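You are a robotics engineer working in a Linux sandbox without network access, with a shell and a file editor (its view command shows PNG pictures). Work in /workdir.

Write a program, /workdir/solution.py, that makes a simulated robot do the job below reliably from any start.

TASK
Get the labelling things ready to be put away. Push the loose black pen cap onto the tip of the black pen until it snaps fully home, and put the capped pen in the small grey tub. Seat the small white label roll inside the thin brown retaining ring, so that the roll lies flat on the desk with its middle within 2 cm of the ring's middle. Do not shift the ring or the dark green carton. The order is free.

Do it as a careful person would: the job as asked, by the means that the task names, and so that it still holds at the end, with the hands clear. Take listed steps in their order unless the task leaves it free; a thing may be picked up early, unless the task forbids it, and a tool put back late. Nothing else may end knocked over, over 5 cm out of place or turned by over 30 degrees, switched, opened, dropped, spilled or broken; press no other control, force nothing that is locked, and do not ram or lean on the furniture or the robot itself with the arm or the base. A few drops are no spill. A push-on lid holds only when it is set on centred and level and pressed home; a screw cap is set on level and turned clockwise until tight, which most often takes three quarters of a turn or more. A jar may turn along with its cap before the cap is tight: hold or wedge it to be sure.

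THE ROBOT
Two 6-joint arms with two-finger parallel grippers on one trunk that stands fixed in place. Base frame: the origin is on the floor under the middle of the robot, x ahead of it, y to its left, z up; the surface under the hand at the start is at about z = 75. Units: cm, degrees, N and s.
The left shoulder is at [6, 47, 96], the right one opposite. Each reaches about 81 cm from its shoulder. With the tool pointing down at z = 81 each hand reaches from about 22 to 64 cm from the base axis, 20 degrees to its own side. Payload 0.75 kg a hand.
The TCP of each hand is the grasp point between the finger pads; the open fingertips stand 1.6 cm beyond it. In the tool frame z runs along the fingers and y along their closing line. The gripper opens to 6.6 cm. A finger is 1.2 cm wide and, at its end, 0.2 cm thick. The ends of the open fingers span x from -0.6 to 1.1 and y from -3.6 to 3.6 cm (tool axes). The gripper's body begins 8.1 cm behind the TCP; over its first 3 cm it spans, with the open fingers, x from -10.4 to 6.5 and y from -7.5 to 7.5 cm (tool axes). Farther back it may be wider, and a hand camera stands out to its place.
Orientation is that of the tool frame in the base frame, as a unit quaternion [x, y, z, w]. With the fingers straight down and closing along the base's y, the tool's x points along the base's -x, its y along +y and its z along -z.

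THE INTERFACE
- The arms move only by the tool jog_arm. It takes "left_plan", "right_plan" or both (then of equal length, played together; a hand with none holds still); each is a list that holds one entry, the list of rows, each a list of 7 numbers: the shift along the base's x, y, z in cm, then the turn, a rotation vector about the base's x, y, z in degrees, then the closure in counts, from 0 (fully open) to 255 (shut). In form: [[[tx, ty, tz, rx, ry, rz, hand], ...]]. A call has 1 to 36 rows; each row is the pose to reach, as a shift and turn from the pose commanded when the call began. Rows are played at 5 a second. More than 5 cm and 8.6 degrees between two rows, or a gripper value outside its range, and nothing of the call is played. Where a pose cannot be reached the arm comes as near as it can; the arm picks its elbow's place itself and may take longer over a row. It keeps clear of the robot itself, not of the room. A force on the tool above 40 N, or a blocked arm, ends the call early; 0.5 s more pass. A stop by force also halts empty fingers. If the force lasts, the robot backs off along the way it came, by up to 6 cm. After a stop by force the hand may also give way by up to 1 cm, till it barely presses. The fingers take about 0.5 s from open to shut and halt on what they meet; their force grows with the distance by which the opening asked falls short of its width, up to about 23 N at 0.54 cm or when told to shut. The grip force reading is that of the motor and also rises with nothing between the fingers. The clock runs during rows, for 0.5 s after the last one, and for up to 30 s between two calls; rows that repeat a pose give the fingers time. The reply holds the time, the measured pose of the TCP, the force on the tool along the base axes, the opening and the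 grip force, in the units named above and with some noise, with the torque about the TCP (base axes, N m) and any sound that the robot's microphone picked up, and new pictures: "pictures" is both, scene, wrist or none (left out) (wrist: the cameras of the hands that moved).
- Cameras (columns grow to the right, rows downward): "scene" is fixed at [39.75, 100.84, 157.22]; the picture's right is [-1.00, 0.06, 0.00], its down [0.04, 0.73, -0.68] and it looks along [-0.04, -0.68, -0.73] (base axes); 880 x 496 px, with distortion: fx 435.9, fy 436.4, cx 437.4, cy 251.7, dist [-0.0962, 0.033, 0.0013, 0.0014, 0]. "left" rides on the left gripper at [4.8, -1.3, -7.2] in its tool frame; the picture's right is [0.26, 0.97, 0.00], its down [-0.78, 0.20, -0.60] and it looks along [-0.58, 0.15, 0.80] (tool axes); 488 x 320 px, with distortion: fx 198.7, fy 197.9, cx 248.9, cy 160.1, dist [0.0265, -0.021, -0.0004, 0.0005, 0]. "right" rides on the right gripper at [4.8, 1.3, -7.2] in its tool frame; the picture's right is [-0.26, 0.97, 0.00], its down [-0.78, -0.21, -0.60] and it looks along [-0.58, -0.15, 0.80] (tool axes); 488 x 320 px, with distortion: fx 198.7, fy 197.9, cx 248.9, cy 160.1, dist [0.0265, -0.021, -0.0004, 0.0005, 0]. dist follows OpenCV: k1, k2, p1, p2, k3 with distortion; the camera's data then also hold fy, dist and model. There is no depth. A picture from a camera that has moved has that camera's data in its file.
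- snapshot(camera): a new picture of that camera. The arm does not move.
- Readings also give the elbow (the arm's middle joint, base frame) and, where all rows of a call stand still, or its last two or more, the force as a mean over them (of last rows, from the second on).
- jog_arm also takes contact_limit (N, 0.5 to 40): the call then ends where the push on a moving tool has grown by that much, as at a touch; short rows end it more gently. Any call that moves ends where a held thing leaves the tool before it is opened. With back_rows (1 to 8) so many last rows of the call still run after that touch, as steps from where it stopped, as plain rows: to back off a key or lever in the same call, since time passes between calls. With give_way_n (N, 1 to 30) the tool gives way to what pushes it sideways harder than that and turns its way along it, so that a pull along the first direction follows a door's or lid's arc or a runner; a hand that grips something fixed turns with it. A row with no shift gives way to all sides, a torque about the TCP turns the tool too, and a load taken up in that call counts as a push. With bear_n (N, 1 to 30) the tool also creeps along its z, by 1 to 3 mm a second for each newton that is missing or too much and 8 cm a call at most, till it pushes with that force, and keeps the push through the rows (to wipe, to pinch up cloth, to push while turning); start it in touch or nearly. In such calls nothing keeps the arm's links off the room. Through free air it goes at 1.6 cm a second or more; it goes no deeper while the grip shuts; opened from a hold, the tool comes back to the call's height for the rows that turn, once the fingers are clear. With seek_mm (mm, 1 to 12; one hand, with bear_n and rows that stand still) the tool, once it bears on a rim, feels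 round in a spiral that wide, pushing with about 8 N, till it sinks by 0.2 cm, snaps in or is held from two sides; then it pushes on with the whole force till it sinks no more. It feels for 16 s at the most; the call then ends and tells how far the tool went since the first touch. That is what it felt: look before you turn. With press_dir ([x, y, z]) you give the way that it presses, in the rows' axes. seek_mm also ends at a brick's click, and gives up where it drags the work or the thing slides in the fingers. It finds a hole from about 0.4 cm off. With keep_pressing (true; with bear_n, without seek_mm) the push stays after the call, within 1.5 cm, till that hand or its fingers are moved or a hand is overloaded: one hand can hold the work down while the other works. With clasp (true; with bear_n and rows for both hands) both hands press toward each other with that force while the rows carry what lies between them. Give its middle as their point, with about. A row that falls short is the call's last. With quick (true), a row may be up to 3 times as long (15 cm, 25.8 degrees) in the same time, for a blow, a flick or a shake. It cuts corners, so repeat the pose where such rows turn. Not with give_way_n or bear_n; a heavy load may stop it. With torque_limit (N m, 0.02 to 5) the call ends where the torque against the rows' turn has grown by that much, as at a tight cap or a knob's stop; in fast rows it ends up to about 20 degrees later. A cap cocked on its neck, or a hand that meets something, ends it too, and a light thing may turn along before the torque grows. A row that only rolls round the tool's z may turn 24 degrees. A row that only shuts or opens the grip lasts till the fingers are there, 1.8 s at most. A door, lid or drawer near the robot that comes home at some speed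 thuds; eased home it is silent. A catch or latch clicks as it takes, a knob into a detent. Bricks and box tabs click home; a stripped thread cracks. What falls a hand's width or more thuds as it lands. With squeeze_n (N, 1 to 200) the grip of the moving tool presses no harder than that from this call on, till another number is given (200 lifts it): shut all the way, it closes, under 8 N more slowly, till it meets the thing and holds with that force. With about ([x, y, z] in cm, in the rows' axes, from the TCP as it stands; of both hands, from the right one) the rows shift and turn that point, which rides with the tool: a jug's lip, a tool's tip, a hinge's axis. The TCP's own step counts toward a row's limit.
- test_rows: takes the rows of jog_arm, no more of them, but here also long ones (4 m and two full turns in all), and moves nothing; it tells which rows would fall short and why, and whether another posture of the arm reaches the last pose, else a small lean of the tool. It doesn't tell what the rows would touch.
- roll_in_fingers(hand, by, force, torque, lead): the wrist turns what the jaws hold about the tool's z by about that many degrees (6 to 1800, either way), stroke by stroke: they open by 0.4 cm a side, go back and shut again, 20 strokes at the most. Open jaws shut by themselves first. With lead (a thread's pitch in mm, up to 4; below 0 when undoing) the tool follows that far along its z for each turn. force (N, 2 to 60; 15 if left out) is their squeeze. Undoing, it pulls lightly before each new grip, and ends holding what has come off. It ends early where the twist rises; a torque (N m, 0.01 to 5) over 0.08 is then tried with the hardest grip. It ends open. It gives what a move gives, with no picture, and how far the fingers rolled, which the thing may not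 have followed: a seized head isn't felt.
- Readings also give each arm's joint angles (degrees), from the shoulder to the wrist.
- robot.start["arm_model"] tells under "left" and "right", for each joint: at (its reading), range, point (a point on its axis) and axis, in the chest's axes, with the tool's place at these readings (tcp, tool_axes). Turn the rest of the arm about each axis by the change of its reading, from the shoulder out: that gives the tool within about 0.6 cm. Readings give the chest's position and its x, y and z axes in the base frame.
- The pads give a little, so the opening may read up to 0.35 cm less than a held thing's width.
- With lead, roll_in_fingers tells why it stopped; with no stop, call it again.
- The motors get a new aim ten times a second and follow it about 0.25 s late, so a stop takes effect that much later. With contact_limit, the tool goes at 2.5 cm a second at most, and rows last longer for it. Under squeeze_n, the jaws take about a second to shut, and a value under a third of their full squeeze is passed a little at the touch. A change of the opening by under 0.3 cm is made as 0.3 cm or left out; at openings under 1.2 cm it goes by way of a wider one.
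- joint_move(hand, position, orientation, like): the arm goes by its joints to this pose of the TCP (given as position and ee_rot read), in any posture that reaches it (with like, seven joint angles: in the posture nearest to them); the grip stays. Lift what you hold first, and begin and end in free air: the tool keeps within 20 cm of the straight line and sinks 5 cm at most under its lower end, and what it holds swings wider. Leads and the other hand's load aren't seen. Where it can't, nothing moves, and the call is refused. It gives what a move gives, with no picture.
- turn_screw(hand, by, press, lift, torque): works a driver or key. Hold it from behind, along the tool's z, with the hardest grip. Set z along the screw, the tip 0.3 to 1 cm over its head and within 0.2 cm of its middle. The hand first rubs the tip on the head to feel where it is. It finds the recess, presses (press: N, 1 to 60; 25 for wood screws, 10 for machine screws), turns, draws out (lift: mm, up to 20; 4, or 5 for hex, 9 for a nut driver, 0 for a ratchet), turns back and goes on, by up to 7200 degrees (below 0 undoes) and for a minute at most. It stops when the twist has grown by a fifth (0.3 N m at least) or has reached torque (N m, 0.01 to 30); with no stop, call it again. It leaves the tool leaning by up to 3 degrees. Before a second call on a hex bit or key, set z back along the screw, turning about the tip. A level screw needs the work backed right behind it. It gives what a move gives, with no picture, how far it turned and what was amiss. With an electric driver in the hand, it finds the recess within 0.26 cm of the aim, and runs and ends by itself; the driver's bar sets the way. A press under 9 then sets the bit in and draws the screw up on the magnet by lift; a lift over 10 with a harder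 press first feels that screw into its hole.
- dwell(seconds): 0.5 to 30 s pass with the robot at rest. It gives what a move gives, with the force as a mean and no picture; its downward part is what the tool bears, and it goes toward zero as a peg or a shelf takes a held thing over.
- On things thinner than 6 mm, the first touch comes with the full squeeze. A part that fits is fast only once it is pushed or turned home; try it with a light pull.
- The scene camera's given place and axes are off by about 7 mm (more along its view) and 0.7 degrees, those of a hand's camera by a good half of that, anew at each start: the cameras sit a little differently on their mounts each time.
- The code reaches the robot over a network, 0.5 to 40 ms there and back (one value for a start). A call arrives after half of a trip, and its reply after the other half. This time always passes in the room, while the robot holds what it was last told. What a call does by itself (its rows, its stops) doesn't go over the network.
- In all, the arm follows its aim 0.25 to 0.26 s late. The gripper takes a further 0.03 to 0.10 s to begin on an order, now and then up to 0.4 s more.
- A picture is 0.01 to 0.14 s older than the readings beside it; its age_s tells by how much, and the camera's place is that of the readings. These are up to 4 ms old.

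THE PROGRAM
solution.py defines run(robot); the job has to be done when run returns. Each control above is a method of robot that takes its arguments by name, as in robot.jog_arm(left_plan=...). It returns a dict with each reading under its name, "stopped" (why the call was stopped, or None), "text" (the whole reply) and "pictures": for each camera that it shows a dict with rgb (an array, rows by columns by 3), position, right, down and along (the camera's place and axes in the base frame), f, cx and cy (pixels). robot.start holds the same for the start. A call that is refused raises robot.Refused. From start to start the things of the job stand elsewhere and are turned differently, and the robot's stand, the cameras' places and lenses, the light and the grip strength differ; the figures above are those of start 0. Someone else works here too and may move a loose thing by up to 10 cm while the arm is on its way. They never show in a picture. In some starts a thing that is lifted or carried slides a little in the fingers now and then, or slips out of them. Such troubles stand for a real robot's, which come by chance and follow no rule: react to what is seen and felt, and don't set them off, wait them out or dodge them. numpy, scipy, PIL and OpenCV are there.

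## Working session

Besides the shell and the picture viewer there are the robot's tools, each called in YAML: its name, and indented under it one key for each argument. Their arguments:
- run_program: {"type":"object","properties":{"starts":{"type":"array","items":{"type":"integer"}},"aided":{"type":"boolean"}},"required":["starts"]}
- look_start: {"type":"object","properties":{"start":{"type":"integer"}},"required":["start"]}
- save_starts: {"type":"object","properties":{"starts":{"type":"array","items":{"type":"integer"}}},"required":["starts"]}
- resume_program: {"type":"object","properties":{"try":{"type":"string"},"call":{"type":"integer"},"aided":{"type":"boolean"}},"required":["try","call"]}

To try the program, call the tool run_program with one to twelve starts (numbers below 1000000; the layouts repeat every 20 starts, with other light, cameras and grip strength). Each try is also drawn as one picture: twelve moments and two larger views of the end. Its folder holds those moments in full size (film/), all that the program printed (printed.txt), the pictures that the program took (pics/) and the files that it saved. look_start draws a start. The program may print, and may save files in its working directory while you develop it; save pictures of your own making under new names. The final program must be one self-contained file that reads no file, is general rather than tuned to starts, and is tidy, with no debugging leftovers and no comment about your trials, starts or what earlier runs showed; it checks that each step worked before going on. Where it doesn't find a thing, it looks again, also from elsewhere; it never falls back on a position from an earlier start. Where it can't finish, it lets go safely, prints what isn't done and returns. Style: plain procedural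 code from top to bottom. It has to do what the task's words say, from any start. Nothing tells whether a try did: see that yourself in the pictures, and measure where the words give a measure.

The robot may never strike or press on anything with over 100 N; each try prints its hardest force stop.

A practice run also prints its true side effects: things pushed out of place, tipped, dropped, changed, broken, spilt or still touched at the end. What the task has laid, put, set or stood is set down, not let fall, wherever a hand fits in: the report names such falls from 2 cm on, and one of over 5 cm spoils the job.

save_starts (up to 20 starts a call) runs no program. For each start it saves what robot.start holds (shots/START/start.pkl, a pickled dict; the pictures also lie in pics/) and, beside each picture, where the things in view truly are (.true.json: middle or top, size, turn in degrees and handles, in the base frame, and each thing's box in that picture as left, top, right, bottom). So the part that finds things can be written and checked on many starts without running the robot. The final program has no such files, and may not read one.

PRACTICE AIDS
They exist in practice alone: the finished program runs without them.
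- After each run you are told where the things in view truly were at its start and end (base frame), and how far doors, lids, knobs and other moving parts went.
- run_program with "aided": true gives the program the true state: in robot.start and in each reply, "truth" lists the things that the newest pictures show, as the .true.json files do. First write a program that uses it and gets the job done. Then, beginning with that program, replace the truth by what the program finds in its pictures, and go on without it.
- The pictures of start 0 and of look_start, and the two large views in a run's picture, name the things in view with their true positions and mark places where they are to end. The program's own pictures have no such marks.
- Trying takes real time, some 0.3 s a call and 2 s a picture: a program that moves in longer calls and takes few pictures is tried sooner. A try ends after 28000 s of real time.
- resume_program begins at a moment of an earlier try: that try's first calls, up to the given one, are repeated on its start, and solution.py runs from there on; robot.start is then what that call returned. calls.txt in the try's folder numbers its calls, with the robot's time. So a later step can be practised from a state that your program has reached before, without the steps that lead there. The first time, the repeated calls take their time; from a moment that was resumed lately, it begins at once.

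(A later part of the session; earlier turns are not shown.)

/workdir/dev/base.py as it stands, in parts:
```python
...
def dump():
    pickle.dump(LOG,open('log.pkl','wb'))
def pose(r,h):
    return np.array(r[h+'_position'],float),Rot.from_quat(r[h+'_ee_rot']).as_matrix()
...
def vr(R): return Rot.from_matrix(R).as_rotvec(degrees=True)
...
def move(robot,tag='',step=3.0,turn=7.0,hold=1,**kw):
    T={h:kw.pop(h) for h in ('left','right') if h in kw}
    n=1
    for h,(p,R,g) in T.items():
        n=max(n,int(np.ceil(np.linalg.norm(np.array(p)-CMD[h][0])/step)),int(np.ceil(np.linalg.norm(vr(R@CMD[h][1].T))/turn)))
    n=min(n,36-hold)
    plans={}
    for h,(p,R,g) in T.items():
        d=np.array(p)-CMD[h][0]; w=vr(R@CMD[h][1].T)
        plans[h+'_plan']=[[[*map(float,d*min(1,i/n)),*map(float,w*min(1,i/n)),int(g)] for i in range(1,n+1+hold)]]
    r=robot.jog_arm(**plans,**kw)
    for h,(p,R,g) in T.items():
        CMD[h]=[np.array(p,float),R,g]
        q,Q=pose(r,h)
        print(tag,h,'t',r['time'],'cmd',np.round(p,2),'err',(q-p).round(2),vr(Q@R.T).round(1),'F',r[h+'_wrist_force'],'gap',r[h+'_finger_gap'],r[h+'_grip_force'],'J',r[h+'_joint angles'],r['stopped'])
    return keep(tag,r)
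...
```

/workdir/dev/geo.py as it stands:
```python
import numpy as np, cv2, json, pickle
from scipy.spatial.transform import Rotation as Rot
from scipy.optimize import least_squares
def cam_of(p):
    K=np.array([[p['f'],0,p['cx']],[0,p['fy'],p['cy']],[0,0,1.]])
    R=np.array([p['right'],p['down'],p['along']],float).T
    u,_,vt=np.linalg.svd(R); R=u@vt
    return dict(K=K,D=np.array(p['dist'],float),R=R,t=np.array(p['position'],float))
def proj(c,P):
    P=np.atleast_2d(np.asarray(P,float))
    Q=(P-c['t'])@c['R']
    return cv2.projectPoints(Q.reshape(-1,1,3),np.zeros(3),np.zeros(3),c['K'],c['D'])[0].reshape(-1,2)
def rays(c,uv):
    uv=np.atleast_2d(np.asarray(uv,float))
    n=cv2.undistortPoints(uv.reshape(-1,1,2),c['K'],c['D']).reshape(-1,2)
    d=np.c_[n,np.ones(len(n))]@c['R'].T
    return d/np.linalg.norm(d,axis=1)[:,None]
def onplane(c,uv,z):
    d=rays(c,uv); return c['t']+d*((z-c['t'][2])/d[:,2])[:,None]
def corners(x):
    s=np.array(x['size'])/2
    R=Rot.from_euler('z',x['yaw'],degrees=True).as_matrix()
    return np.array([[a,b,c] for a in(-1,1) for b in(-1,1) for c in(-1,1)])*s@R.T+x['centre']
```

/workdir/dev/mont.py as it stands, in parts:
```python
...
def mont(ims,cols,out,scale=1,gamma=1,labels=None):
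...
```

```bash
cd /workdir/dev; python3 - <<'EOF'
from geo import *
np.set_printoptions(precision=2,suppress=True,linewidth=200)
L=pickle.load(open('../runs/003_start8/log.pkl','rb'))
for h in ('left','right'):
  A=[]
  for t,r,_ in L:
    if h in r['pictures']:
        p=r['pictures'][h]; c=cam_of(p); R=Rot.from_quat(r[h+'_ee_rot']).as_matrix()
        A.append(np.r_[R.T@(c['t']-r[h+'_position']),Rot.from_matrix(R.T@c['R']).as_rotvec(degrees=True)])
  A=np.array(A); print(h,A[0],A[1:].mean(0).round(3).tolist(),A[1:].std(0))
  m=A[1:].mean(0)
  c=dict(c); c['R']=Rot.from_rotvec(m[3:],degrees=True).as_matrix(); c['t']=m[:3]
  pts={'right':[((181.6,126.6),-3.3),((189.6,143),-3.3),((172,230),-3.3),((130,151.5),-3.5),((130,161),-3.3),((316.4,91.4),3.3),((317.6,112),3.3),((383,230),3.3),((410,119),3.3)],
       'left':[((193.4,114.6),-3.3),((192,132),-3.3),((146,230),-3.3),((322,145.6),3.3),((313,160),3.3),((328,230),3.3)]}[h]
  for uv,y in pts:
      d=rays(c,uv)[0]; print(uv,c['t']+d*(y-c['t'][1])/d[1])
print(L[3][1]['pictures']['right']['position'],L[3][1]['pictures']['right']['along'],L[3][1]['right_ee_rot'])
EOF
```

```text
left [  4.76  -1.3   -7.31 -31.05 -23.92  72.45] [4.789, -1.282, -7.297, -31.086, -23.939, 72.467] [0.02 0.02 0.01 0.05 0.05 0.06]
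(193.4, 114.6) [-0.98 -3.3   4.25]
(192, 132) [-2.31 -3.3   4.4 ]
(146, 230) [-2.45 -3.3  -2.91]
(322, 145.6) [0.82 3.3  0.6 ]
(313, 160) [-0.09  3.3   0.65]
(328, 230) [-0.86  3.3  -2.81]
right [  4.9    1.31  -7.22 -25.59 -33.4  100.79] [4.878, 1.307, -7.212, -25.648, -33.317, 100.849] [0.02 0.02 0.02 0.06 0.05 0.04]
(181.6, 126.6) [ 1.16 -3.3   2.16]
(189.6, 143) [ 0.16 -3.3   2.1 ]
(172, 230) [-0.9  -3.3  -2.64]
(130, 151.5) [ 2.27 -3.5  -1.67]
(130, 161) [ 2.18 -3.3  -2.15]
(316.4, 91.4) [1.66 3.3  1.  ]
(317.6, 112) [0.74 3.3  1.01]
(383, 230) [ 0.06  3.3  -4.4 ]
(410, 119) [ 3.01  3.3  -4.44]
[ 37.72 -21.4  107.54] [ 0.52 -0.04 -0.85] [-0.142, 0.988, -0.026, -0.05]
```

```bash
cd /workdir/dev; cat > fing.py <<'EOF'
from geo import *
from scipy.ndimage import map_coordinates
np.set_printoptions(precision=2,suppress=True,linewidth=200)
def rv(v): return Rot.from_rotvec(v,degrees=True).as_matrix()
def toolcam(p,h):
    c=cam_of(p); s=1 if h=='right' else -1
    al=np.array([-0.5765,-0.153*s,0.8027]); ri=np.array([-0.256*s,0.9667,0]); al/=np.linalg.norm(al); ri-=al*(ri@al); ri/=np.linalg.norm(ri)
    c['R']=np.c_[ri,np.cross(al,ri),al]; c['t']=np.array([4.8,1.3*s,-7.2]); return c
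def adj(c,v):
    c=dict(c); c['t']=c['t']+v[:3]; c['R']=rv(v[3:6])@c['R']; return c
def model(g,gap=6.6):
    xa,xb,zt,t0,dx,dy,ex,xa2=g
    P=[];T=[]
    for s in (-1,1):
        y=gap/2
        for a,b,n in (((xa,y+t0,zt),(xa+dx*3.2,y+t0+dy*3.2,zt-3.2),12),((xb,y,zt),(xa2,y,zt),5),((xb+ex*5,y,zt-5),(xb,y,zt),16)):
            a=np.array(a)*[1,s,1];b=np.array(b)*[1,s,1]
            k=(np.arange(n)+1)/(n+1)
            P.append(a+(b-a)*k[:,None]);T.append(np.tile((b-a)/np.linalg.norm(b-a),(n,1))*s)
    return np.vstack(P),np.vstack(T)
def normals(c,P,T):
    uv=proj(c,P); d=proj(c,P+T*0.02)-uv; d/=np.linalg.norm(d,axis=1)[:,None]
    return uv,np.c_[d[:,1],-d[:,0]]
def search(gray,uv,n,L):
    k=np.arange(-L-1,L+1.01,0.5)
    pts=uv[:,None]+n[:,None]*k[None,:,None]
    pr=map_coordinates(gray,[pts[...,1],pts[...,0]],order=1,mode='nearest')
    d=pr[:,3:]-pr[:,:-3]; kk=(k[3:]+k[:-3])/2
    ins=np.maximum.accumulate(pr,axis=1)[:,:-3]
    sc=d*np.exp(-np.maximum(0,ins-np.percentile(pr[:,0],30)-20)/30)
    i=np.clip(sc.argmax(1),1,d.shape[1]-2); r=np.arange(len(uv))
    a,b,c=d[r,i-1],d[r,i],d[r,i+1]
    off=kk[i]+0.5*np.clip(0.5*(a-c)/np.minimum(a-2*b+c,-1e-6),-1,1)
    return uv+n*off[:,None],b
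if __name__=='__main__':
    g=np.array([0.9,-0.1,1.6,0.15,0.25,0.25,-0.18,0.9])
    D=[]
    for s in range(20):
        d=pickle.load(open(f'../shots/{s}/start.pkl','rb'))
        for h in ('left','right'):
            p=d['pictures'][h]; D.append(dict(c=toolcam(p,h),gray=cv2.GaussianBlur(p['rgb'].astype(np.float32).mean(2),(0,0),0.7),v=np.zeros(6),rgb=p['rgb']))
    W=np.array([4,4,4,4,4,4.])*0.3
    for it,L in enumerate([20,14,8,4,3,2,2]):
        P,T=model(g)
        for d in D:
            uv,n=normals(adj(d['c'],d['v']),P,T); d['m'],w=search(d['gray'],uv,n,L); d['n']=n; d['w']=np.clip((w-6)/20,0,1)
            f=lambda v:np.r_[((proj(adj(d['c'],v),P)-d['m'])*d['n']).sum(1)*d['w'],v*W]
            d['v']=least_squares(f,d['v'],loss='cauchy',f_scale=max(0.5,L/5)).x
        if it>=2:
            def F(x):
                P,T=model(x[:8]); o=[]
                for i,d in enumerate(D):
                    v=x[8+6*i:14+6*i]; o+=[((proj(adj(d['c'],v),P)-d['m'])*d['n']).sum(1)*d['w'],v*W]
                return np.concatenate(o)
            o=least_squares(F,np.r_[g,np.concatenate([d['v'] for d in D])],loss='soft_l1',f_scale=0.5,max_nfev=8); g=o.x[:8]
            for i,d in enumerate(D): d['v']=o.x[8+6*i:14+6*i]
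            print(L,g.round(3).tolist(),np.median(np.abs(o.fun)))
    V=np.array([d['v'] for d in D]); print(V.mean(0),V.std(0)); print(V[:10])
    from mont import mont
    ims=[]
    for d in D[:12]:
        im=cv2.resize(d['rgb'][...,::-1],None,fx=2,fy=2)
        for u in proj(adj(d['c'],d['v']),model(g)[0]): cv2.circle(im,tuple(int(round(x)) for x in u*2+0.5),1,(0,0,255),-1)
        ims.append(im[140:480,200:800])
    mont(ims,3,'../v/a.png')
EOF
time python3 fing.py
```

```text
8 [0.854, -0.14, 1.821, 0.118, 0.258, 0.245, -0.168, 4.293] 0.12785347345401804
4 [0.911, -0.151, 1.808, -0.117, 0.249, 0.287, -0.168, 4.15] 0.09837236112336092
3 [0.908, -0.154, 1.803, -0.144, 0.256, 0.271, -0.169, 1.542] 0.09393193493446328
2 [0.884, -0.159, 1.803, -0.082, 0.254, 0.277, -0.169, 7.182] 0.10105568674200921
2 [1.012, -0.174, 1.641, -0.306, 0.259, 0.257, -0.168, -4.029] 0.08272908689183048
[ 0.    0.02 -0.   -0.1  -0.02  0.17] [0.25 0.4  0.32 1.53 0.38 1.93]
[[-0.08  0.4   0.26  1.24 -0.12 -0.47]
 [-0.49  0.6   0.17 -1.24 -0.23  4.13]
 [-0.13  0.45  0.09  1.06 -0.47 -0.04]
 [ 0.03 -0.12 -0.02 -2.37  0.18  0.55]
 [ 0.02  0.52  0.17  1.04 -0.08  0.19]
 [-0.13 -0.34  0.15 -1.54 -0.37 -0.35]
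 [ 0.34 -0.03 -0.82  1.77 -0.04  0.13]
 [ 0.11 -0.15 -0.08 -1.68  0.1   0.21]
 [-0.11  0.28 -0.36  1.69 -0.01 -0.11]
 [ 0.26 -0.38  0.07 -2.    0.19  0.14]]
real	0m26.660s
user	0m33.623s
sys	0m0.242s
```

View /workdir/v/a.png

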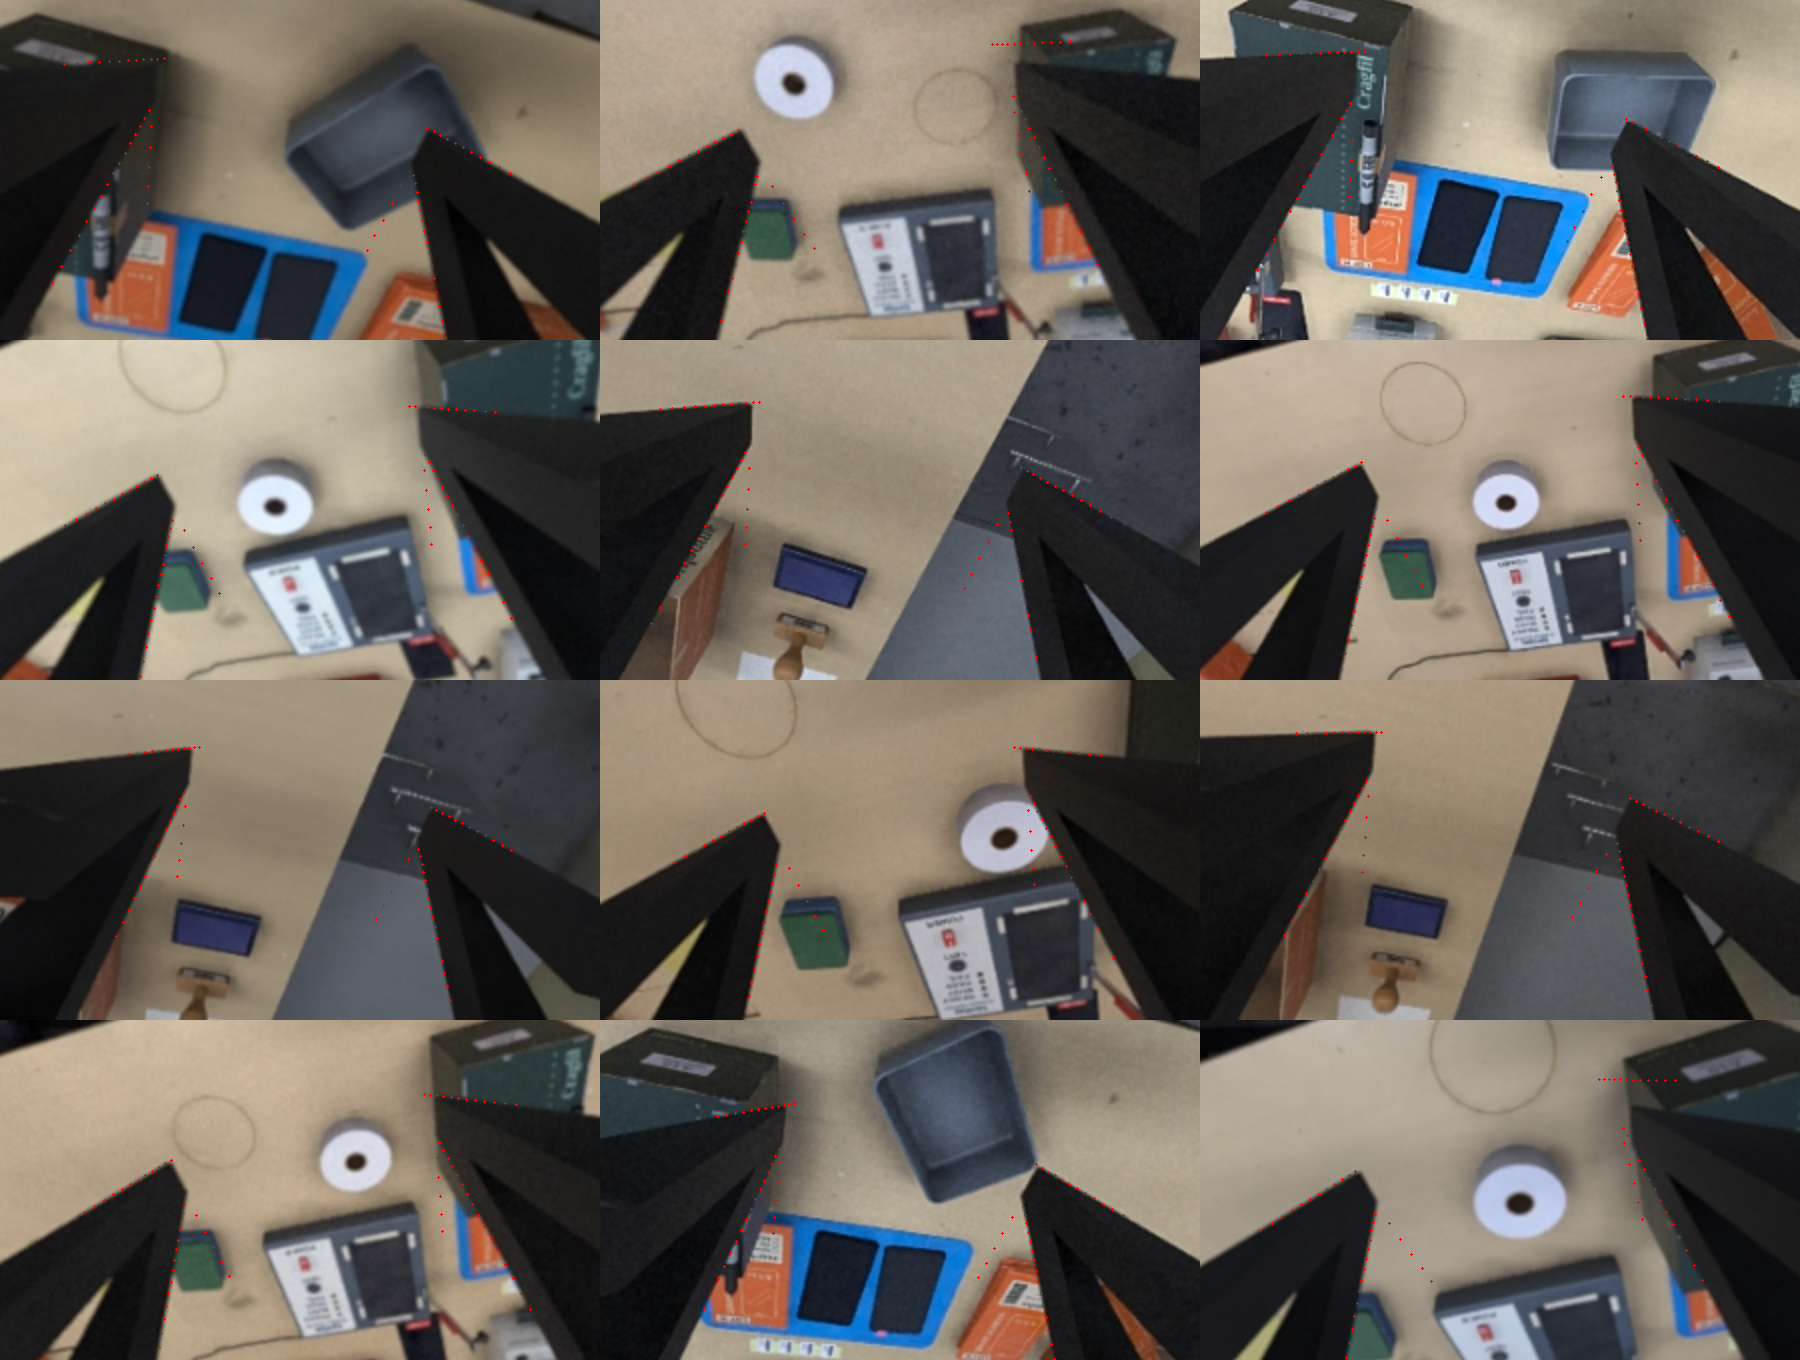

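```bash
cd /workdir/dev; python3 - <<'EOF'
import re
s=open('fing.py').read()
s=s.replace("xa,xb,zt,t0,dx,dy,ex,xa2=g","xa,xb,zt,t0,dx,dy,ex,xa2=g; xa2=xa; t0=0.15")
s=s.replace("""    return uv,np.c_[d[:,1],-d[:,0]]""","""    n=np.c_[d[:,1],-d[:,0]]
    mid=P.copy(); mid[:,0]=0.45; mid[:,1]=np.sign(P[:,1])*3.3; mid[:,2]=np.minimum(P[:,2],1.0)
    return uv,n*np.sign(((uv-proj(c,mid))*n).sum(1))[:,None]""")
s=s.replace("W=np.array([4,4,4,4,4,4.])*0.3","W=np.array([4,4,4,4,4,4.])*0.4")
s=s.replace("""            f=lambda v:np.r_[((proj(adj(d['c'],v),P)-d['m'])*d['n']).sum(1)*d['w'],v*W]
            d['v']=least_squares(f,d['v'],loss='cauchy',f_scale=max(0.5,L/5)).x""","""            sc=max(0.5,L/5)
            f=lambda v:np.r_[rob(((proj(adj(d['c'],v),P)-d['m'])*d['n']).sum(1)*d['w'],sc),v*W]
            d['v']=least_squares(f,d['v']).x""")
s=s.replace("o+=[((proj(adj(d['c'],v),P)-d['m'])*d['n']).sum(1)*d['w'],v*W]","o+=[rob(((proj(adj(d['c'],v),P)-d['m'])*d['n']).sum(1)*d['w'],0.5),v*W]").replace("loss='soft_l1',f_scale=0.5,max_nfev=8","max_nfev=8")
s=s.replace("def adj(","def rob(r,s): return np.sign(r)*s*np.sqrt(np.log1p((r/s)**2))\ndef adj(")
open('fing.py','w').write(s)
EOF
time python3 fing.py
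```

```text
8 [0.818, -0.157, 1.707, -112.248, 0.269, 0.201, -0.185, -955.378] 0.15549800105824868
4 [0.813, -0.161, 1.708, -6696.846, 0.267, 0.21, -0.185, -55379.551] 0.16225992000482892
3 [0.813, -0.162, 1.706, -3099917.053, 0.267, 0.21, -0.186, 843875.858] 0.15843607552467587
2 [0.813, -0.161, 1.705, 108077318.268, 0.267, 0.211, -0.186, -203873770.798] 0.15896543106761246
2 [0.814, -0.162, 1.704, -2695465472.046, 0.266, 0.211, -0.186, -6827747034.924] 0.1565787406002649
[ 0.    0.01  0.   -0.1  -0.    0.01] [0.23 0.33 0.33 0.83 0.23 0.22]
[[-0.12  0.35  0.27  0.46 -0.14 -0.23]
 [-0.22  0.17  0.28 -1.04 -0.43 -0.16]
 [-0.21  0.42  0.01  0.68 -0.09  0.09]
 [ 0.06  0.05 -0.07 -1.16 -0.12  0.44]
 [-0.05  0.48  0.11  0.63  0.2   0.28]
 [-0.17 -0.21  0.08 -0.65 -0.27 -0.28]
 [ 0.29 -0.16 -0.85  0.92  0.14  0.07]
 [ 0.07 -0.07 -0.14 -0.96  0.28  0.07]
 [-0.15  0.16 -0.45  0.82  0.07 -0.15]
 [ 0.24 -0.23  0.07 -0.95  0.1   0.28]]
real	0m29.801s
user	0m37.919s
sys	0m0.148s
```

View /workdir/v/a.png

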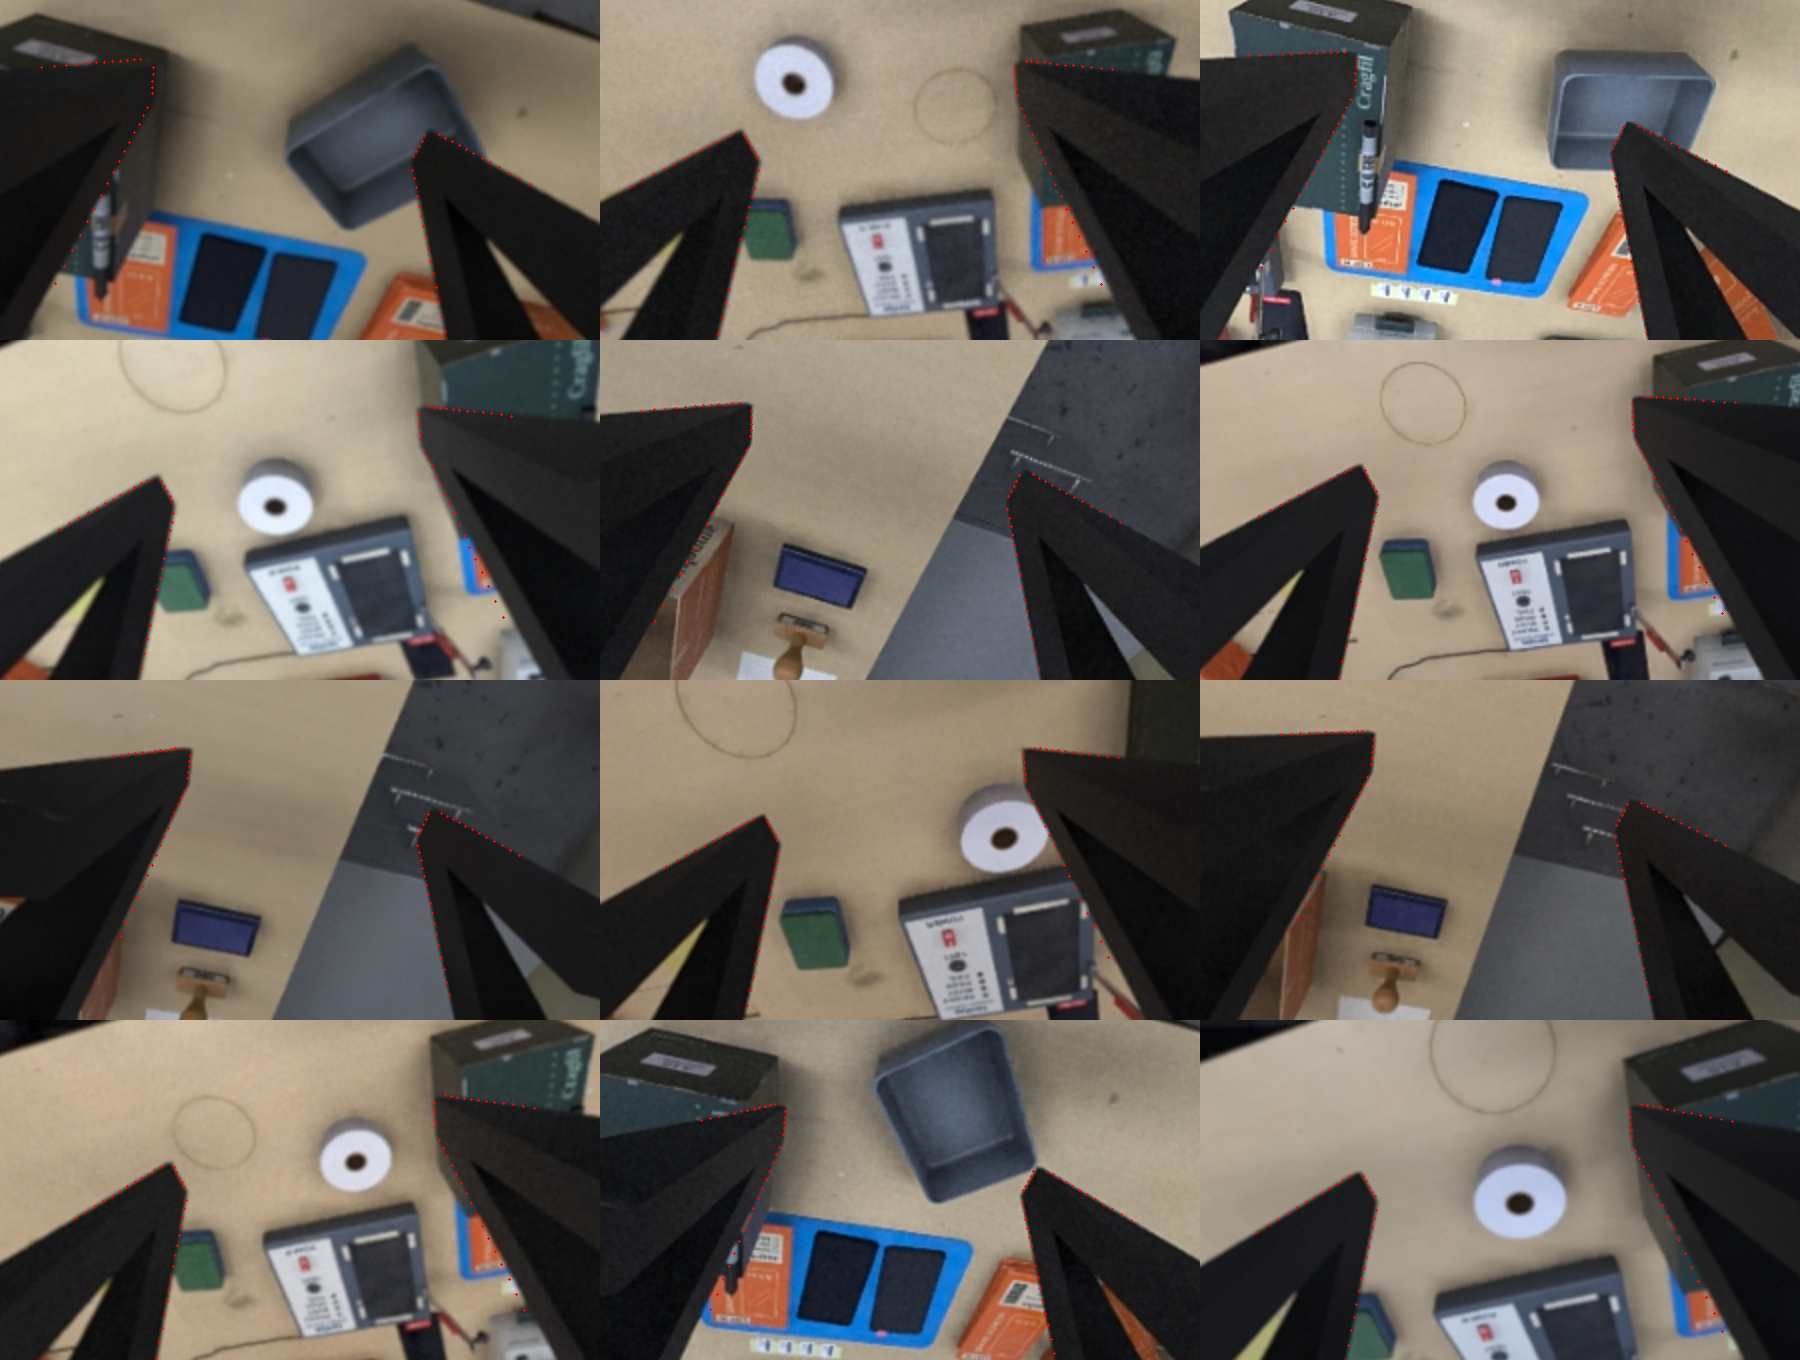

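```bash
cd /workdir/dev; python3 - <<'EOF'
s=open('fing.py').read()
s=s.replace("xa,xb,zt,t0,dx,dy,ex,xa2=g; xa2=xa; t0=0.15","xa,xb,zt,y0,dx,dy,ex,ey=g; xa2=xa; t0=0.15")
s=s.replace("y=gap/2","y=gap/2+y0").replace("((xb+ex*5,y,zt-5)","((xb+ex*5,y+ey*5,zt-5)")
s=s.replace("g=np.array([0.9,-0.1,1.6,0.15,0.25,0.25,-0.18,0.9])","g=np.array([0.81,-0.16,1.7,0.0,0.26,0.22,-0.18,0.02])")
open('fing.py','w').write(s)
EOF
time python3 fing.py
```

```text
8 [0.809, -0.176, 1.702, -0.001, 0.199, 0.428, -0.343, 0.091] 0.0901906666356777
4 [1.231, 0.35, 0.748, -0.354, 0.195, 0.45, -0.352, 0.094] 0.08045264431818344
3 [1.248, 0.373, 0.707, -0.368, 0.201, 0.431, -0.352, 0.094] 0.08956074118689071
2 [1.227, 0.347, 0.756, -0.35, 0.201, 0.429, -0.351, 0.094] 0.08798022373645678
2 [1.225, 0.345, 0.759, -0.349, 0.201, 0.429, -0.352, 0.094] 0.08877763630480973
[ 0.    0.01  0.   -0.08 -0.    0.02] [0.23 0.3  0.31 0.23 0.16 0.23]
[[-0.11  0.32  0.19 -0.14 -0.07 -0.32]
 [-0.25  0.18  0.29  0.06 -0.09 -0.18]
 [-0.2   0.37 -0.01 -0.09 -0.07 -0.06]
 [-0.01  0.02 -0.07 -0.5   0.32  0.51]
 [-0.02  0.43  0.12 -0.13 -0.02  0.1 ]
 [-0.19 -0.19  0.1   0.17 -0.15 -0.19]
 [ 0.29 -0.21 -0.76 -0.12 -0.13 -0.08]
 [ 0.06 -0.01 -0.1   0.06  0.19  0.31]
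 [-0.17  0.12 -0.43  0.01  0.18 -0.28]
 [ 0.25 -0.25  0.1  -0.3  -0.06  0.15]]
real	0m24.273s
user	0m30.947s
sys	0m0.178s
```

```bash
cd /workdir/dev; cat > ba.py <<'EOF'
from geo import *
from base import rv,vr,fk,pose
import sys,itertools
from scipy.sparse import lil_matrix
np.set_printoptions(precision=2,suppress=True,linewidth=200)
def run_ba(path,tags=None):
    L=pickle.load(open(path+'/log.pkl','rb'))
    V=[]
    for t,r,_ in L:
        for h,p in r['pictures'].items():
            if h=='scene' and t!='start': continue
            if tags and t not in tags and h!='scene': continue
            V.append(dict(h=h,tag=t,r=r,c=cam_of(p),g=cv2.cvtColor(p['rgb'],cv2.COLOR_RGB2GRAY)))
    sift=cv2.SIFT_create(1500,contrastThreshold=0.02)
    for h in ('left','right','scene'):
        vs=[v for v in V if v['h']==h]
        if not vs: continue
        if h!='scene':
            m=np.percentile([v['g'] for v in vs],90,axis=0)<55; mask=255-cv2.dilate(m.astype(np.uint8)*255,np.ones((11,11)))
        else: mask=None
        for v in vs:
            k,v['d']=sift.detectAndCompute(cv2.GaussianBlur(v['g'],(0,0),0.5),mask); v['k']=np.array([a.pt for a in k])-0.25; v['ray']=rays(v['c'],v['k'])
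    bf=cv2.BFMatcher(); par={}
    def find(a):
        while par.setdefault(a,a)!=a: a=par[a]
        return a
    for i,j in itertools.combinations(range(len(V)),2):
        a,b=V[i],V[j]
        m=[(x.queryIdx,x.trainIdx) for x,y in bf.knnMatch(a['d'],b['d'],k=2) if x.distance<0.7*y.distance]
        if len(m)<15: continue
        m=np.array(m); A=onplane(a['c'],a['k'][m[:,0]],78);B=onplane(b['c'],b['k'][m[:,1]],78)
        ok=(np.linalg.norm(A-B,axis=1)<12)&(A[:,0]<100)&(A[:,0]>28)&(a['ray'][m[:,0],2]<-0.2); m=m[ok]
        if len(m)<15: continue
        na=a['ray'][m[:,0]]@a['c']['R'];nb=b['ray'][m[:,1]]@b['c']['R']
        E,ok=cv2.findEssentialMat(na[:,:2]/na[:,2:],nb[:,:2]/nb[:,2:],np.eye(3),cv2.RANSAC,0.999,0.004)
        if ok is None or ok.sum()<12: continue
        for p,q in m[ok.ravel()>0]: par[find((i,p))]=find((j,q))
    tr={}
    for a in list(par): tr.setdefault(find(a),[]).append(a)
    tr=[t for t in tr.values() if len(t)>=4 and len({a[0] for a in t})==len(t)]
    X=np.array([np.median([onplane(V[i]['c'],V[i]['k'][k],77)[0] for i,k in t],axis=0) for t in tr])
    ci=np.array([i for t in tr for i,k in t]); pi=np.array([n for n,t in enumerate(tr) for _ in t])
    nr=np.array([V[i]['ray'][k]@V[i]['c']['R'] for t in tr for i,k in t]); nr=nr[:,:2]/nr[:,2:]
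    fo=np.array([V[i]['c']['K'][0,0] for i in ci])[:,None]
    R=np.array([v['c']['R'] for v in V]);T=np.array([v['c']['t'] for v in V]); n=len(V); R0=R.copy();T0=T.copy();X0=X.copy()
    import scipy.sparse as sp, scipy.sparse.linalg as spl
    def hat(a):
        o=np.zeros((len(a),3,3)); o[:,0,1]=-a[:,2];o[:,0,2]=a[:,1];o[:,1,0]=a[:,2];o[:,1,2]=-a[:,0];o[:,2,0]=-a[:,1];o[:,2,1]=a[:,0]; return o
    for it in range(40):
        D=X[pi]-T[ci]; Q=np.einsum('nij,ni->nj',R[ci],D); e=(Q[:,:2]/Q[:,2:]-nr)*fo
        Jp=np.zeros((len(ci),2,3)); Jp[:,0,0]=Jp[:,1,1]=1/Q[:,2]; Jp[:,:,2]=-Q[:,:2]/Q[:,2:]**2; Jp=(Jp*fo[:,:,None])@R[ci].transpose(0,2,1)
        s=max(0.5,20*0.75**it); w=1/np.sqrt(1+(e**2).sum(1)/s**2)
        J=np.concatenate([-Jp,Jp@hat(D),Jp],2)*w[:,None,None]
        cols=np.c_[6*ci[:,None]+np.arange(6),6*n+3*pi[:,None]+np.arange(3)]
        Js=sp.csr_matrix((J.ravel(),(np.repeat(np.arange(2*len(ci)),9),np.repeat(cols,2,0).ravel())),shape=(2*len(ci),6*n+3*len(X)))
        pw=np.r_[np.tile([.3,.3,.3,3,3,3],n),np.full(3*len(X),0.01)]**2
        x=np.r_[np.c_[T-T0,Rot.from_matrix(R@R0.transpose(0,2,1)).as_rotvec()].ravel(),(X-X0).ravel()]
        dx=spl.spsolve((Js.T@Js+sp.diags(pw*1.0+1e-3)).tocsc(),-(Js.T@(e*w[:,None]).ravel()+pw*x))
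        c=dx[:6*n].reshape(n,6); T+=c[:,:3]; R=Rot.from_rotvec(c[:,3:]).as_matrix()@R; X+=dx[6*n:].reshape(-1,3)
    en=np.linalg.norm(e,axis=1); print('tracks',len(X),'med err',np.median(en))
    for i,v in enumerate(V): v['R']=R[i];v['t']=T[i];v['n']=int(((ci==i)&(en<1)).sum()); del v['d'],v['g']
    return V,X,L
if __name__=='__main__':
    V,X,L=run_ba(sys.argv[1])
    pickle.dump((V,X),open(sys.argv[1]+'/ba.pkl','wb'))
    for v in V:
        if v['h']=='scene': print('scene',v['n'],v['t']-v['c']['t'],vr(v['R']@v['c']['R'].T));continue
        p,Rt=pose(v['r'],v['h']); E=v['R']@v['c']['R'].T
        print(v['h'],v['tag'],v['n'],'tcp',v['t']+E@(p-v['c']['t'])-p,'rot',vr(E),'tool',Rt.T@vr(E),np.delete(v['r'][v['h']+'_joint angles'],2))
EOF
time python3 ba.py ../runs/003_start8
```

```text
tracks 852 med err 0.25306441280737174
scene 3 [-0.03 -0.03 -0.4 ] [ -8.96  -0.95 -35.51]
right start 40 tcp [0.34 0.78 1.15] rot [2.11 2.68 0.69] tool [-2.11  2.67 -0.73] [59.9 11.2 70.8  0.  98.8 59.8]
left start 33 tcp [-0.15 -0.16  0.17] rot [ 1.37 -3.9  -2.47] tool [-1.39 -3.92  2.42] [51.7 16.3 80.5  0.  83.9 51.6]
right s 68 tcp [-0.5   0.52 -0.33] rot [2.15 2.1  0.48] tool [-2.93 -0.61 -0.53] [ 28.1  17.6  80.3  -1.1  82.8 -27.6]
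right s 65 tcp [-0.26  0.43 -0.13] rot [2.22 2.12 0.51] tool [-2.65  1.38 -0.85] [35.  21.1 72.9 -0.1 92.5 18.7]
right s 54 tcp [0.51 0.38 0.52] rot [1.72 1.49 0.47] tool [-1.78  1.49  0.03] [48.3 27.  56.9  6.8 82.8 46.2]
right s 36 tcp [-0.05  0.45  0.47] rot [1.1  2.11 0.41] tool [-0.52  2.35  0.05] [49.  10.9 87.8 -3.8 69.1 65.5]
right s 80 tcp [-0.12  0.61  0.08] rot [2.7  1.76 0.43] tool [-3.13 -0.45 -0.75] [ 32.5  13.1  78.4   9.1  94.5 -10.4]
right s 87 tcp [0.02 0.67 0.12] rot [2.61 2.45 0.7 ] tool [-3.4  -0.83 -1.04] [ 41.6  23.5  60.4  -0.6 101.6 -15.5]
right s 31 tcp [-0.19 -0.19 -0.53] rot [1.14 2.3  0.64] tool [-1.33  2.17 -0.7 ] [ 31.7  26.   60.3 -13.5  87.4  30.4]
right s 59 tcp [-0.25  0.75  0.22] rot [1.87 1.96 0.43] tool [-2.72  0.37 -0.06] [44.3 11.5 87.6 -2.3 73.1  6.6]
right s 42 tcp [-0.07  0.02 -0.3 ] rot [1.64 2.01 0.72] tool [-2.    1.66 -0.7 ] [32.2 21.9 64.5 -4.2 91.8 22. ]
right s 79 tcp [-0.34  0.44 -0.25] rot [1.68 2.28 0.57] tool [-2.81  0.48 -0.47] [36.7 19.8 77.9 -9.1 77.9 -3.9]
right s 65 tcp [0.18 0.75 0.41] rot [2.81 1.71 0.29] tool [-3.18 -0.79 -0.43] [42.5 29.3 62.5 15.  88.1 -4.8]
right s 64 tcp [ 0.02 -0.01 -0.28] rot [1.91 1.16 0.31] tool [-1.99  1.06 -0.09] [29.7 26.3 65.2 12.  83.4 24.5]
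right s 28 tcp [-0.44  0.31 -0.02] rot [1.46 1.94 0.46] tool [-1.8   1.65 -0.31] [32.6  2.  93.5 -6.3 78.7 24.2]
right s 59 tcp [-0.13  0.52  0.1 ] rot [1.03 2.18 0.37] tool [-1.8   1.65  0.02] [ 48.1  20.5  80.8 -15.1  65.7  31.7]
right b 119 tcp [0.11 0.44 0.2 ] rot [1.84 2.01 0.6 ] tool [-2.47  1.25 -0.38] [43.2 22.4 66.5 -1.6 86.5 22.9]
right b 97 tcp [0.18 0.48 0.18] rot [1.85 1.99 0.62] tool [-2.47  1.23 -0.4 ] [44.8 25.6 61.5 -1.6 88.3 24.3]
right b 125 tcp [0.11 0.5  0.11] rot [1.89 2.06 0.6 ] tool [-2.52  1.28 -0.46] [43.3 24.5 65.7 -1.5 86.9 23. ]
right b 90 tcp [0.02 0.43 0.05] rot [1.87 2.01 0.59] tool [-2.48  1.24 -0.44] [41.2 21.5 70.3 -1.4 85.1 21. ]
right b 112 tcp [0.1  0.42 0.17] rot [1.85 1.99 0.59] tool [-2.47  1.23 -0.37] [42.8 22.5 66.4 -1.4 86.4 22.5]
right b 98 tcp [0.19 0.37 0.17] rot [1.87 1.96 0.69] tool [-2.48  1.2  -0.47] [42.9 23.1 61.6 -1.4 90.7 22.6]
right b 118 tcp [0.13 0.39 0.17] rot [1.89 2.06 0.66] tool [-2.53  1.28 -0.45] [42.9 23.1 65.5 -1.4 87.1 22.6]
right b 112 tcp [0.03 0.5  0.11] rot [1.8  2.02 0.57] tool [-2.43  1.28 -0.38] [42.9 23.1 69.8 -1.4 82.9 22.6]
right b 111 tcp [0.11 0.44 0.13] rot [1.86 2.05 0.59] tool [-2.49  1.28 -0.42] [42.9 23.1 67.2 -1.4 86.2 22.6]
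right b 95 tcp [0.14 0.36 0.06] rot [1.84 1.95 0.63] tool [-2.44  1.2  -0.42] [41.4 25.6 61.5 -1.2 88.3 21.3]
right b 130 tcp [0.11 0.47 0.11] rot [1.88 2.06 0.58] tool [-2.5   1.28 -0.44] [42.8 24.2 66.4 -1.3 86.5 22.6]
right w 90 tcp [0.09 0.42 0.12] rot [1.79 2.04 0.59] tool [-2.16  1.7  -0.46] [42.9 24.1 66.4 -1.4 86.5 32.7]
right w 121 tcp [0.09 0.44 0.16] rot [1.87 2.09 0.61] tool [-2.5   1.34 -0.47] [42.9 24.1 66.4 -1.4 86.5 23.3]
right w 83 tcp [0.12 0.51 0.21] rot [2.02 2.13 0.62] tool [-2.85  0.84 -0.46] [42.9 24.1 66.1 -1.1 86.8 13.1]
right w 124 tcp [0.08 0.45 0.14] rot [1.88 2.04 0.58] tool [-2.5   1.26 -0.42] [42.9 24.  66.1 -1.2 86.6 22.6]
left s 85 tcp [0.37 0.17 0.02] rot [ 2.92 -3.22 -2.77] tool [-3.62 -2.24  2.9 ] [35.1 18.4 81.4  1.  78.7 19.2]
left s 94 tcp [ 0.67 -0.49 -0.07] rot [ 3.1  -2.65 -1.82] tool [-2.68 -2.18  2.82] [30.3 25.8 61.4  1.  77.6 27.7]
left s 68 tcp [0.76 0.95 0.54] rot [ 2.8  -3.19 -2.71] tool [-3.95 -0.61  3.06] [33.3  0.2 98.5 -1.2 76.  -8.4]
left s 80 tcp [-0.21  0.44 -0.2 ] rot [ 2.65 -3.22 -1.93] tool [-4.12 -0.55  1.96] [41.2 24.  71.9 11.8 85.3  2.7]
left s 47 tcp [ 0.55  0.4  -0.87] rot [ 4.24 -1.46 -0.74] tool [-3.7   2.27  1.35] [ 20.1  32.1  51.9  21.7  86.7 -24.4]
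left s 96 tcp [-0.48  0.07 -0.14] rot [ 1.98 -3.43 -1.75] tool [-3.43 -1.85  1.89] [47.  29.8 62.3  8.2 87.4 18.5]
left s 87 tcp [ 0.14  0.21 -0.47] rot [ 4.06 -2.7  -1.88] tool [-4.82 -1.49  1.39] [30.5 29.4 66.6 15.5 90.  18.3]
left s 80 tcp [-0.28  0.3  -0.41] rot [ 2.77 -3.12 -0.82] tool [-4.18  0.36  0.71] [41.4 32.7 52.2 15.4 97.8 -7.3]
left s 69 tcp [-0.45  0.38 -0.36] rot [ 2.5  -3.29 -1.53] tool [-4.11  0.14  1.57] [43.8 30.3 61.7 14.  89.1 -5.9]
left s 57 tcp [ 0.41 -0.55 -0.4 ] rot [ 3.22 -2.54 -1.7 ] tool [-2.52 -2.66  2.5 ] [30.6 36.1 52.2  6.8 80.7 41.3]
left s 95 tcp [-0.07 -0.17  0.05] rot [ 1.59 -3.21 -3.56] tool [-2.68 -1.81  3.89] [ 39.9  25.5  75.2 -10.6  67.   -3. ]
left s 81 tcp [ 0.78  0.63 -0.35] rot [ 4.68 -2.55 -1.47] tool [-5.34  1.33  0.5 ] [ 22.6  31.4  55.8   8.  103.8 -17.2]
left s 193 tcp [ 0.09 -0.13  0.09] rot [ 2.17 -3.74 -2.07] tool [-3.33 -2.83  1.96] [43.7 26.  64.  -2.  90.9 23.4]
left s 31 tcp [-1.28 -1.34  0.68] rot [-0.25 -3.1  -2.77] tool [ 1.85 -2.22  3.  ] [ 61.6  30.7  62.6 -15.   67.   76.4]
left b 186 tcp [ 0.04 -0.13  0.07] rot [ 2.13 -3.62 -2.09] tool [-3.12 -2.68  2.25] [43.2 24.9 66.1 -1.2 86.4 23.2]
left b 163 tcp [ 0.18 -0.13  0.06] rot [ 2.36 -3.58 -2.15] tool [-3.32 -2.55  2.35] [41.3 22.  69.8 -1.  85.2 21.4]
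left b 179 tcp [ 0.14 -0.18  0.13] rot [ 2.09 -3.5  -1.86] tool [-2.99 -2.54  2.16] [43.  22.7 65.7 -1.2 86.7 23. ]
left b 145 tcp [-0.02 -0.28  0.08] rot [ 1.96 -3.6  -1.7 ] tool [-2.92 -2.69  1.98] [44.7 25.8 60.8 -1.4 88.6 24.6]
left b 221 tcp [ 0.03 -0.18  0.09] rot [ 2.14 -3.56 -2.03] tool [-3.11 -2.63  2.2 ] [43.2 24.9 65.3 -1.3 87.1 23.2]
left b 180 tcp [ 0.14 -0.2   0.11] rot [ 2.2  -3.6  -1.69] tool [-3.2  -2.64  1.87] [43.2 24.9 61.5 -1.3 90.7 23.2]
left b 205 tcp [ 0.07 -0.2   0.07] rot [ 2.14 -3.62 -2.  ] tool [-3.13 -2.67  2.17] [43.1 24.8 64.8 -1.3 87.4 23.1]
left b 156 tcp [-0.05 -0.17  0.03] rot [ 2.07 -3.61 -2.33] tool [-3.04 -2.68  2.5 ] [43.1 24.7 69.1 -1.3 83.2 23.1]
left b 212 tcp [ 0.06 -0.17  0.07] rot [ 2.15 -3.59 -2.1 ] tool [-3.13 -2.64  2.26] [43.1 24.7 66.2 -1.3 86.4 23.1]
left b 162 tcp [ 0.13 -0.26  0.03] rot [ 2.25 -3.47 -1.68] tool [-3.14 -2.47  1.99] [41.5 26.4 60.1 -1.2 88.7 21.5]
left b 213 tcp [ 0.04 -0.19  0.06] rot [ 2.19 -3.6  -2.  ] tool [-3.19 -2.64  2.16] [43.  25.4 64.6 -1.2 87.3 22.9]
left w 158 tcp [ 0.03 -0.08  0.05] rot [ 2.13 -3.61 -1.97] tool [-3.54 -2.06  2.15] [43.  25.2 64.7 -1.  87.2 13. ]
left w 206 tcp [ 0.04 -0.2   0.03] rot [ 2.19 -3.62 -1.97] tool [-3.2  -2.63  2.15] [43.  25.1 64.9 -1.1 87.1 22.6]
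left w 129 tcp [ 0.12 -0.32  0.08] rot [ 2.18 -3.57 -2.04] tool [-2.65 -3.12  2.22] [43.1 24.9 65.2 -1.6 86.8 33. ]
left w 218 tcp [ 0.05 -0.18  0.06] rot [ 2.16 -3.61 -2.01] tool [-3.14 -2.64  2.2 ] [43.1 24.9 65.3 -1.2 86.8 23.1]
real	0m18.187s
user	0m21.005s
sys	0m1.119s
```

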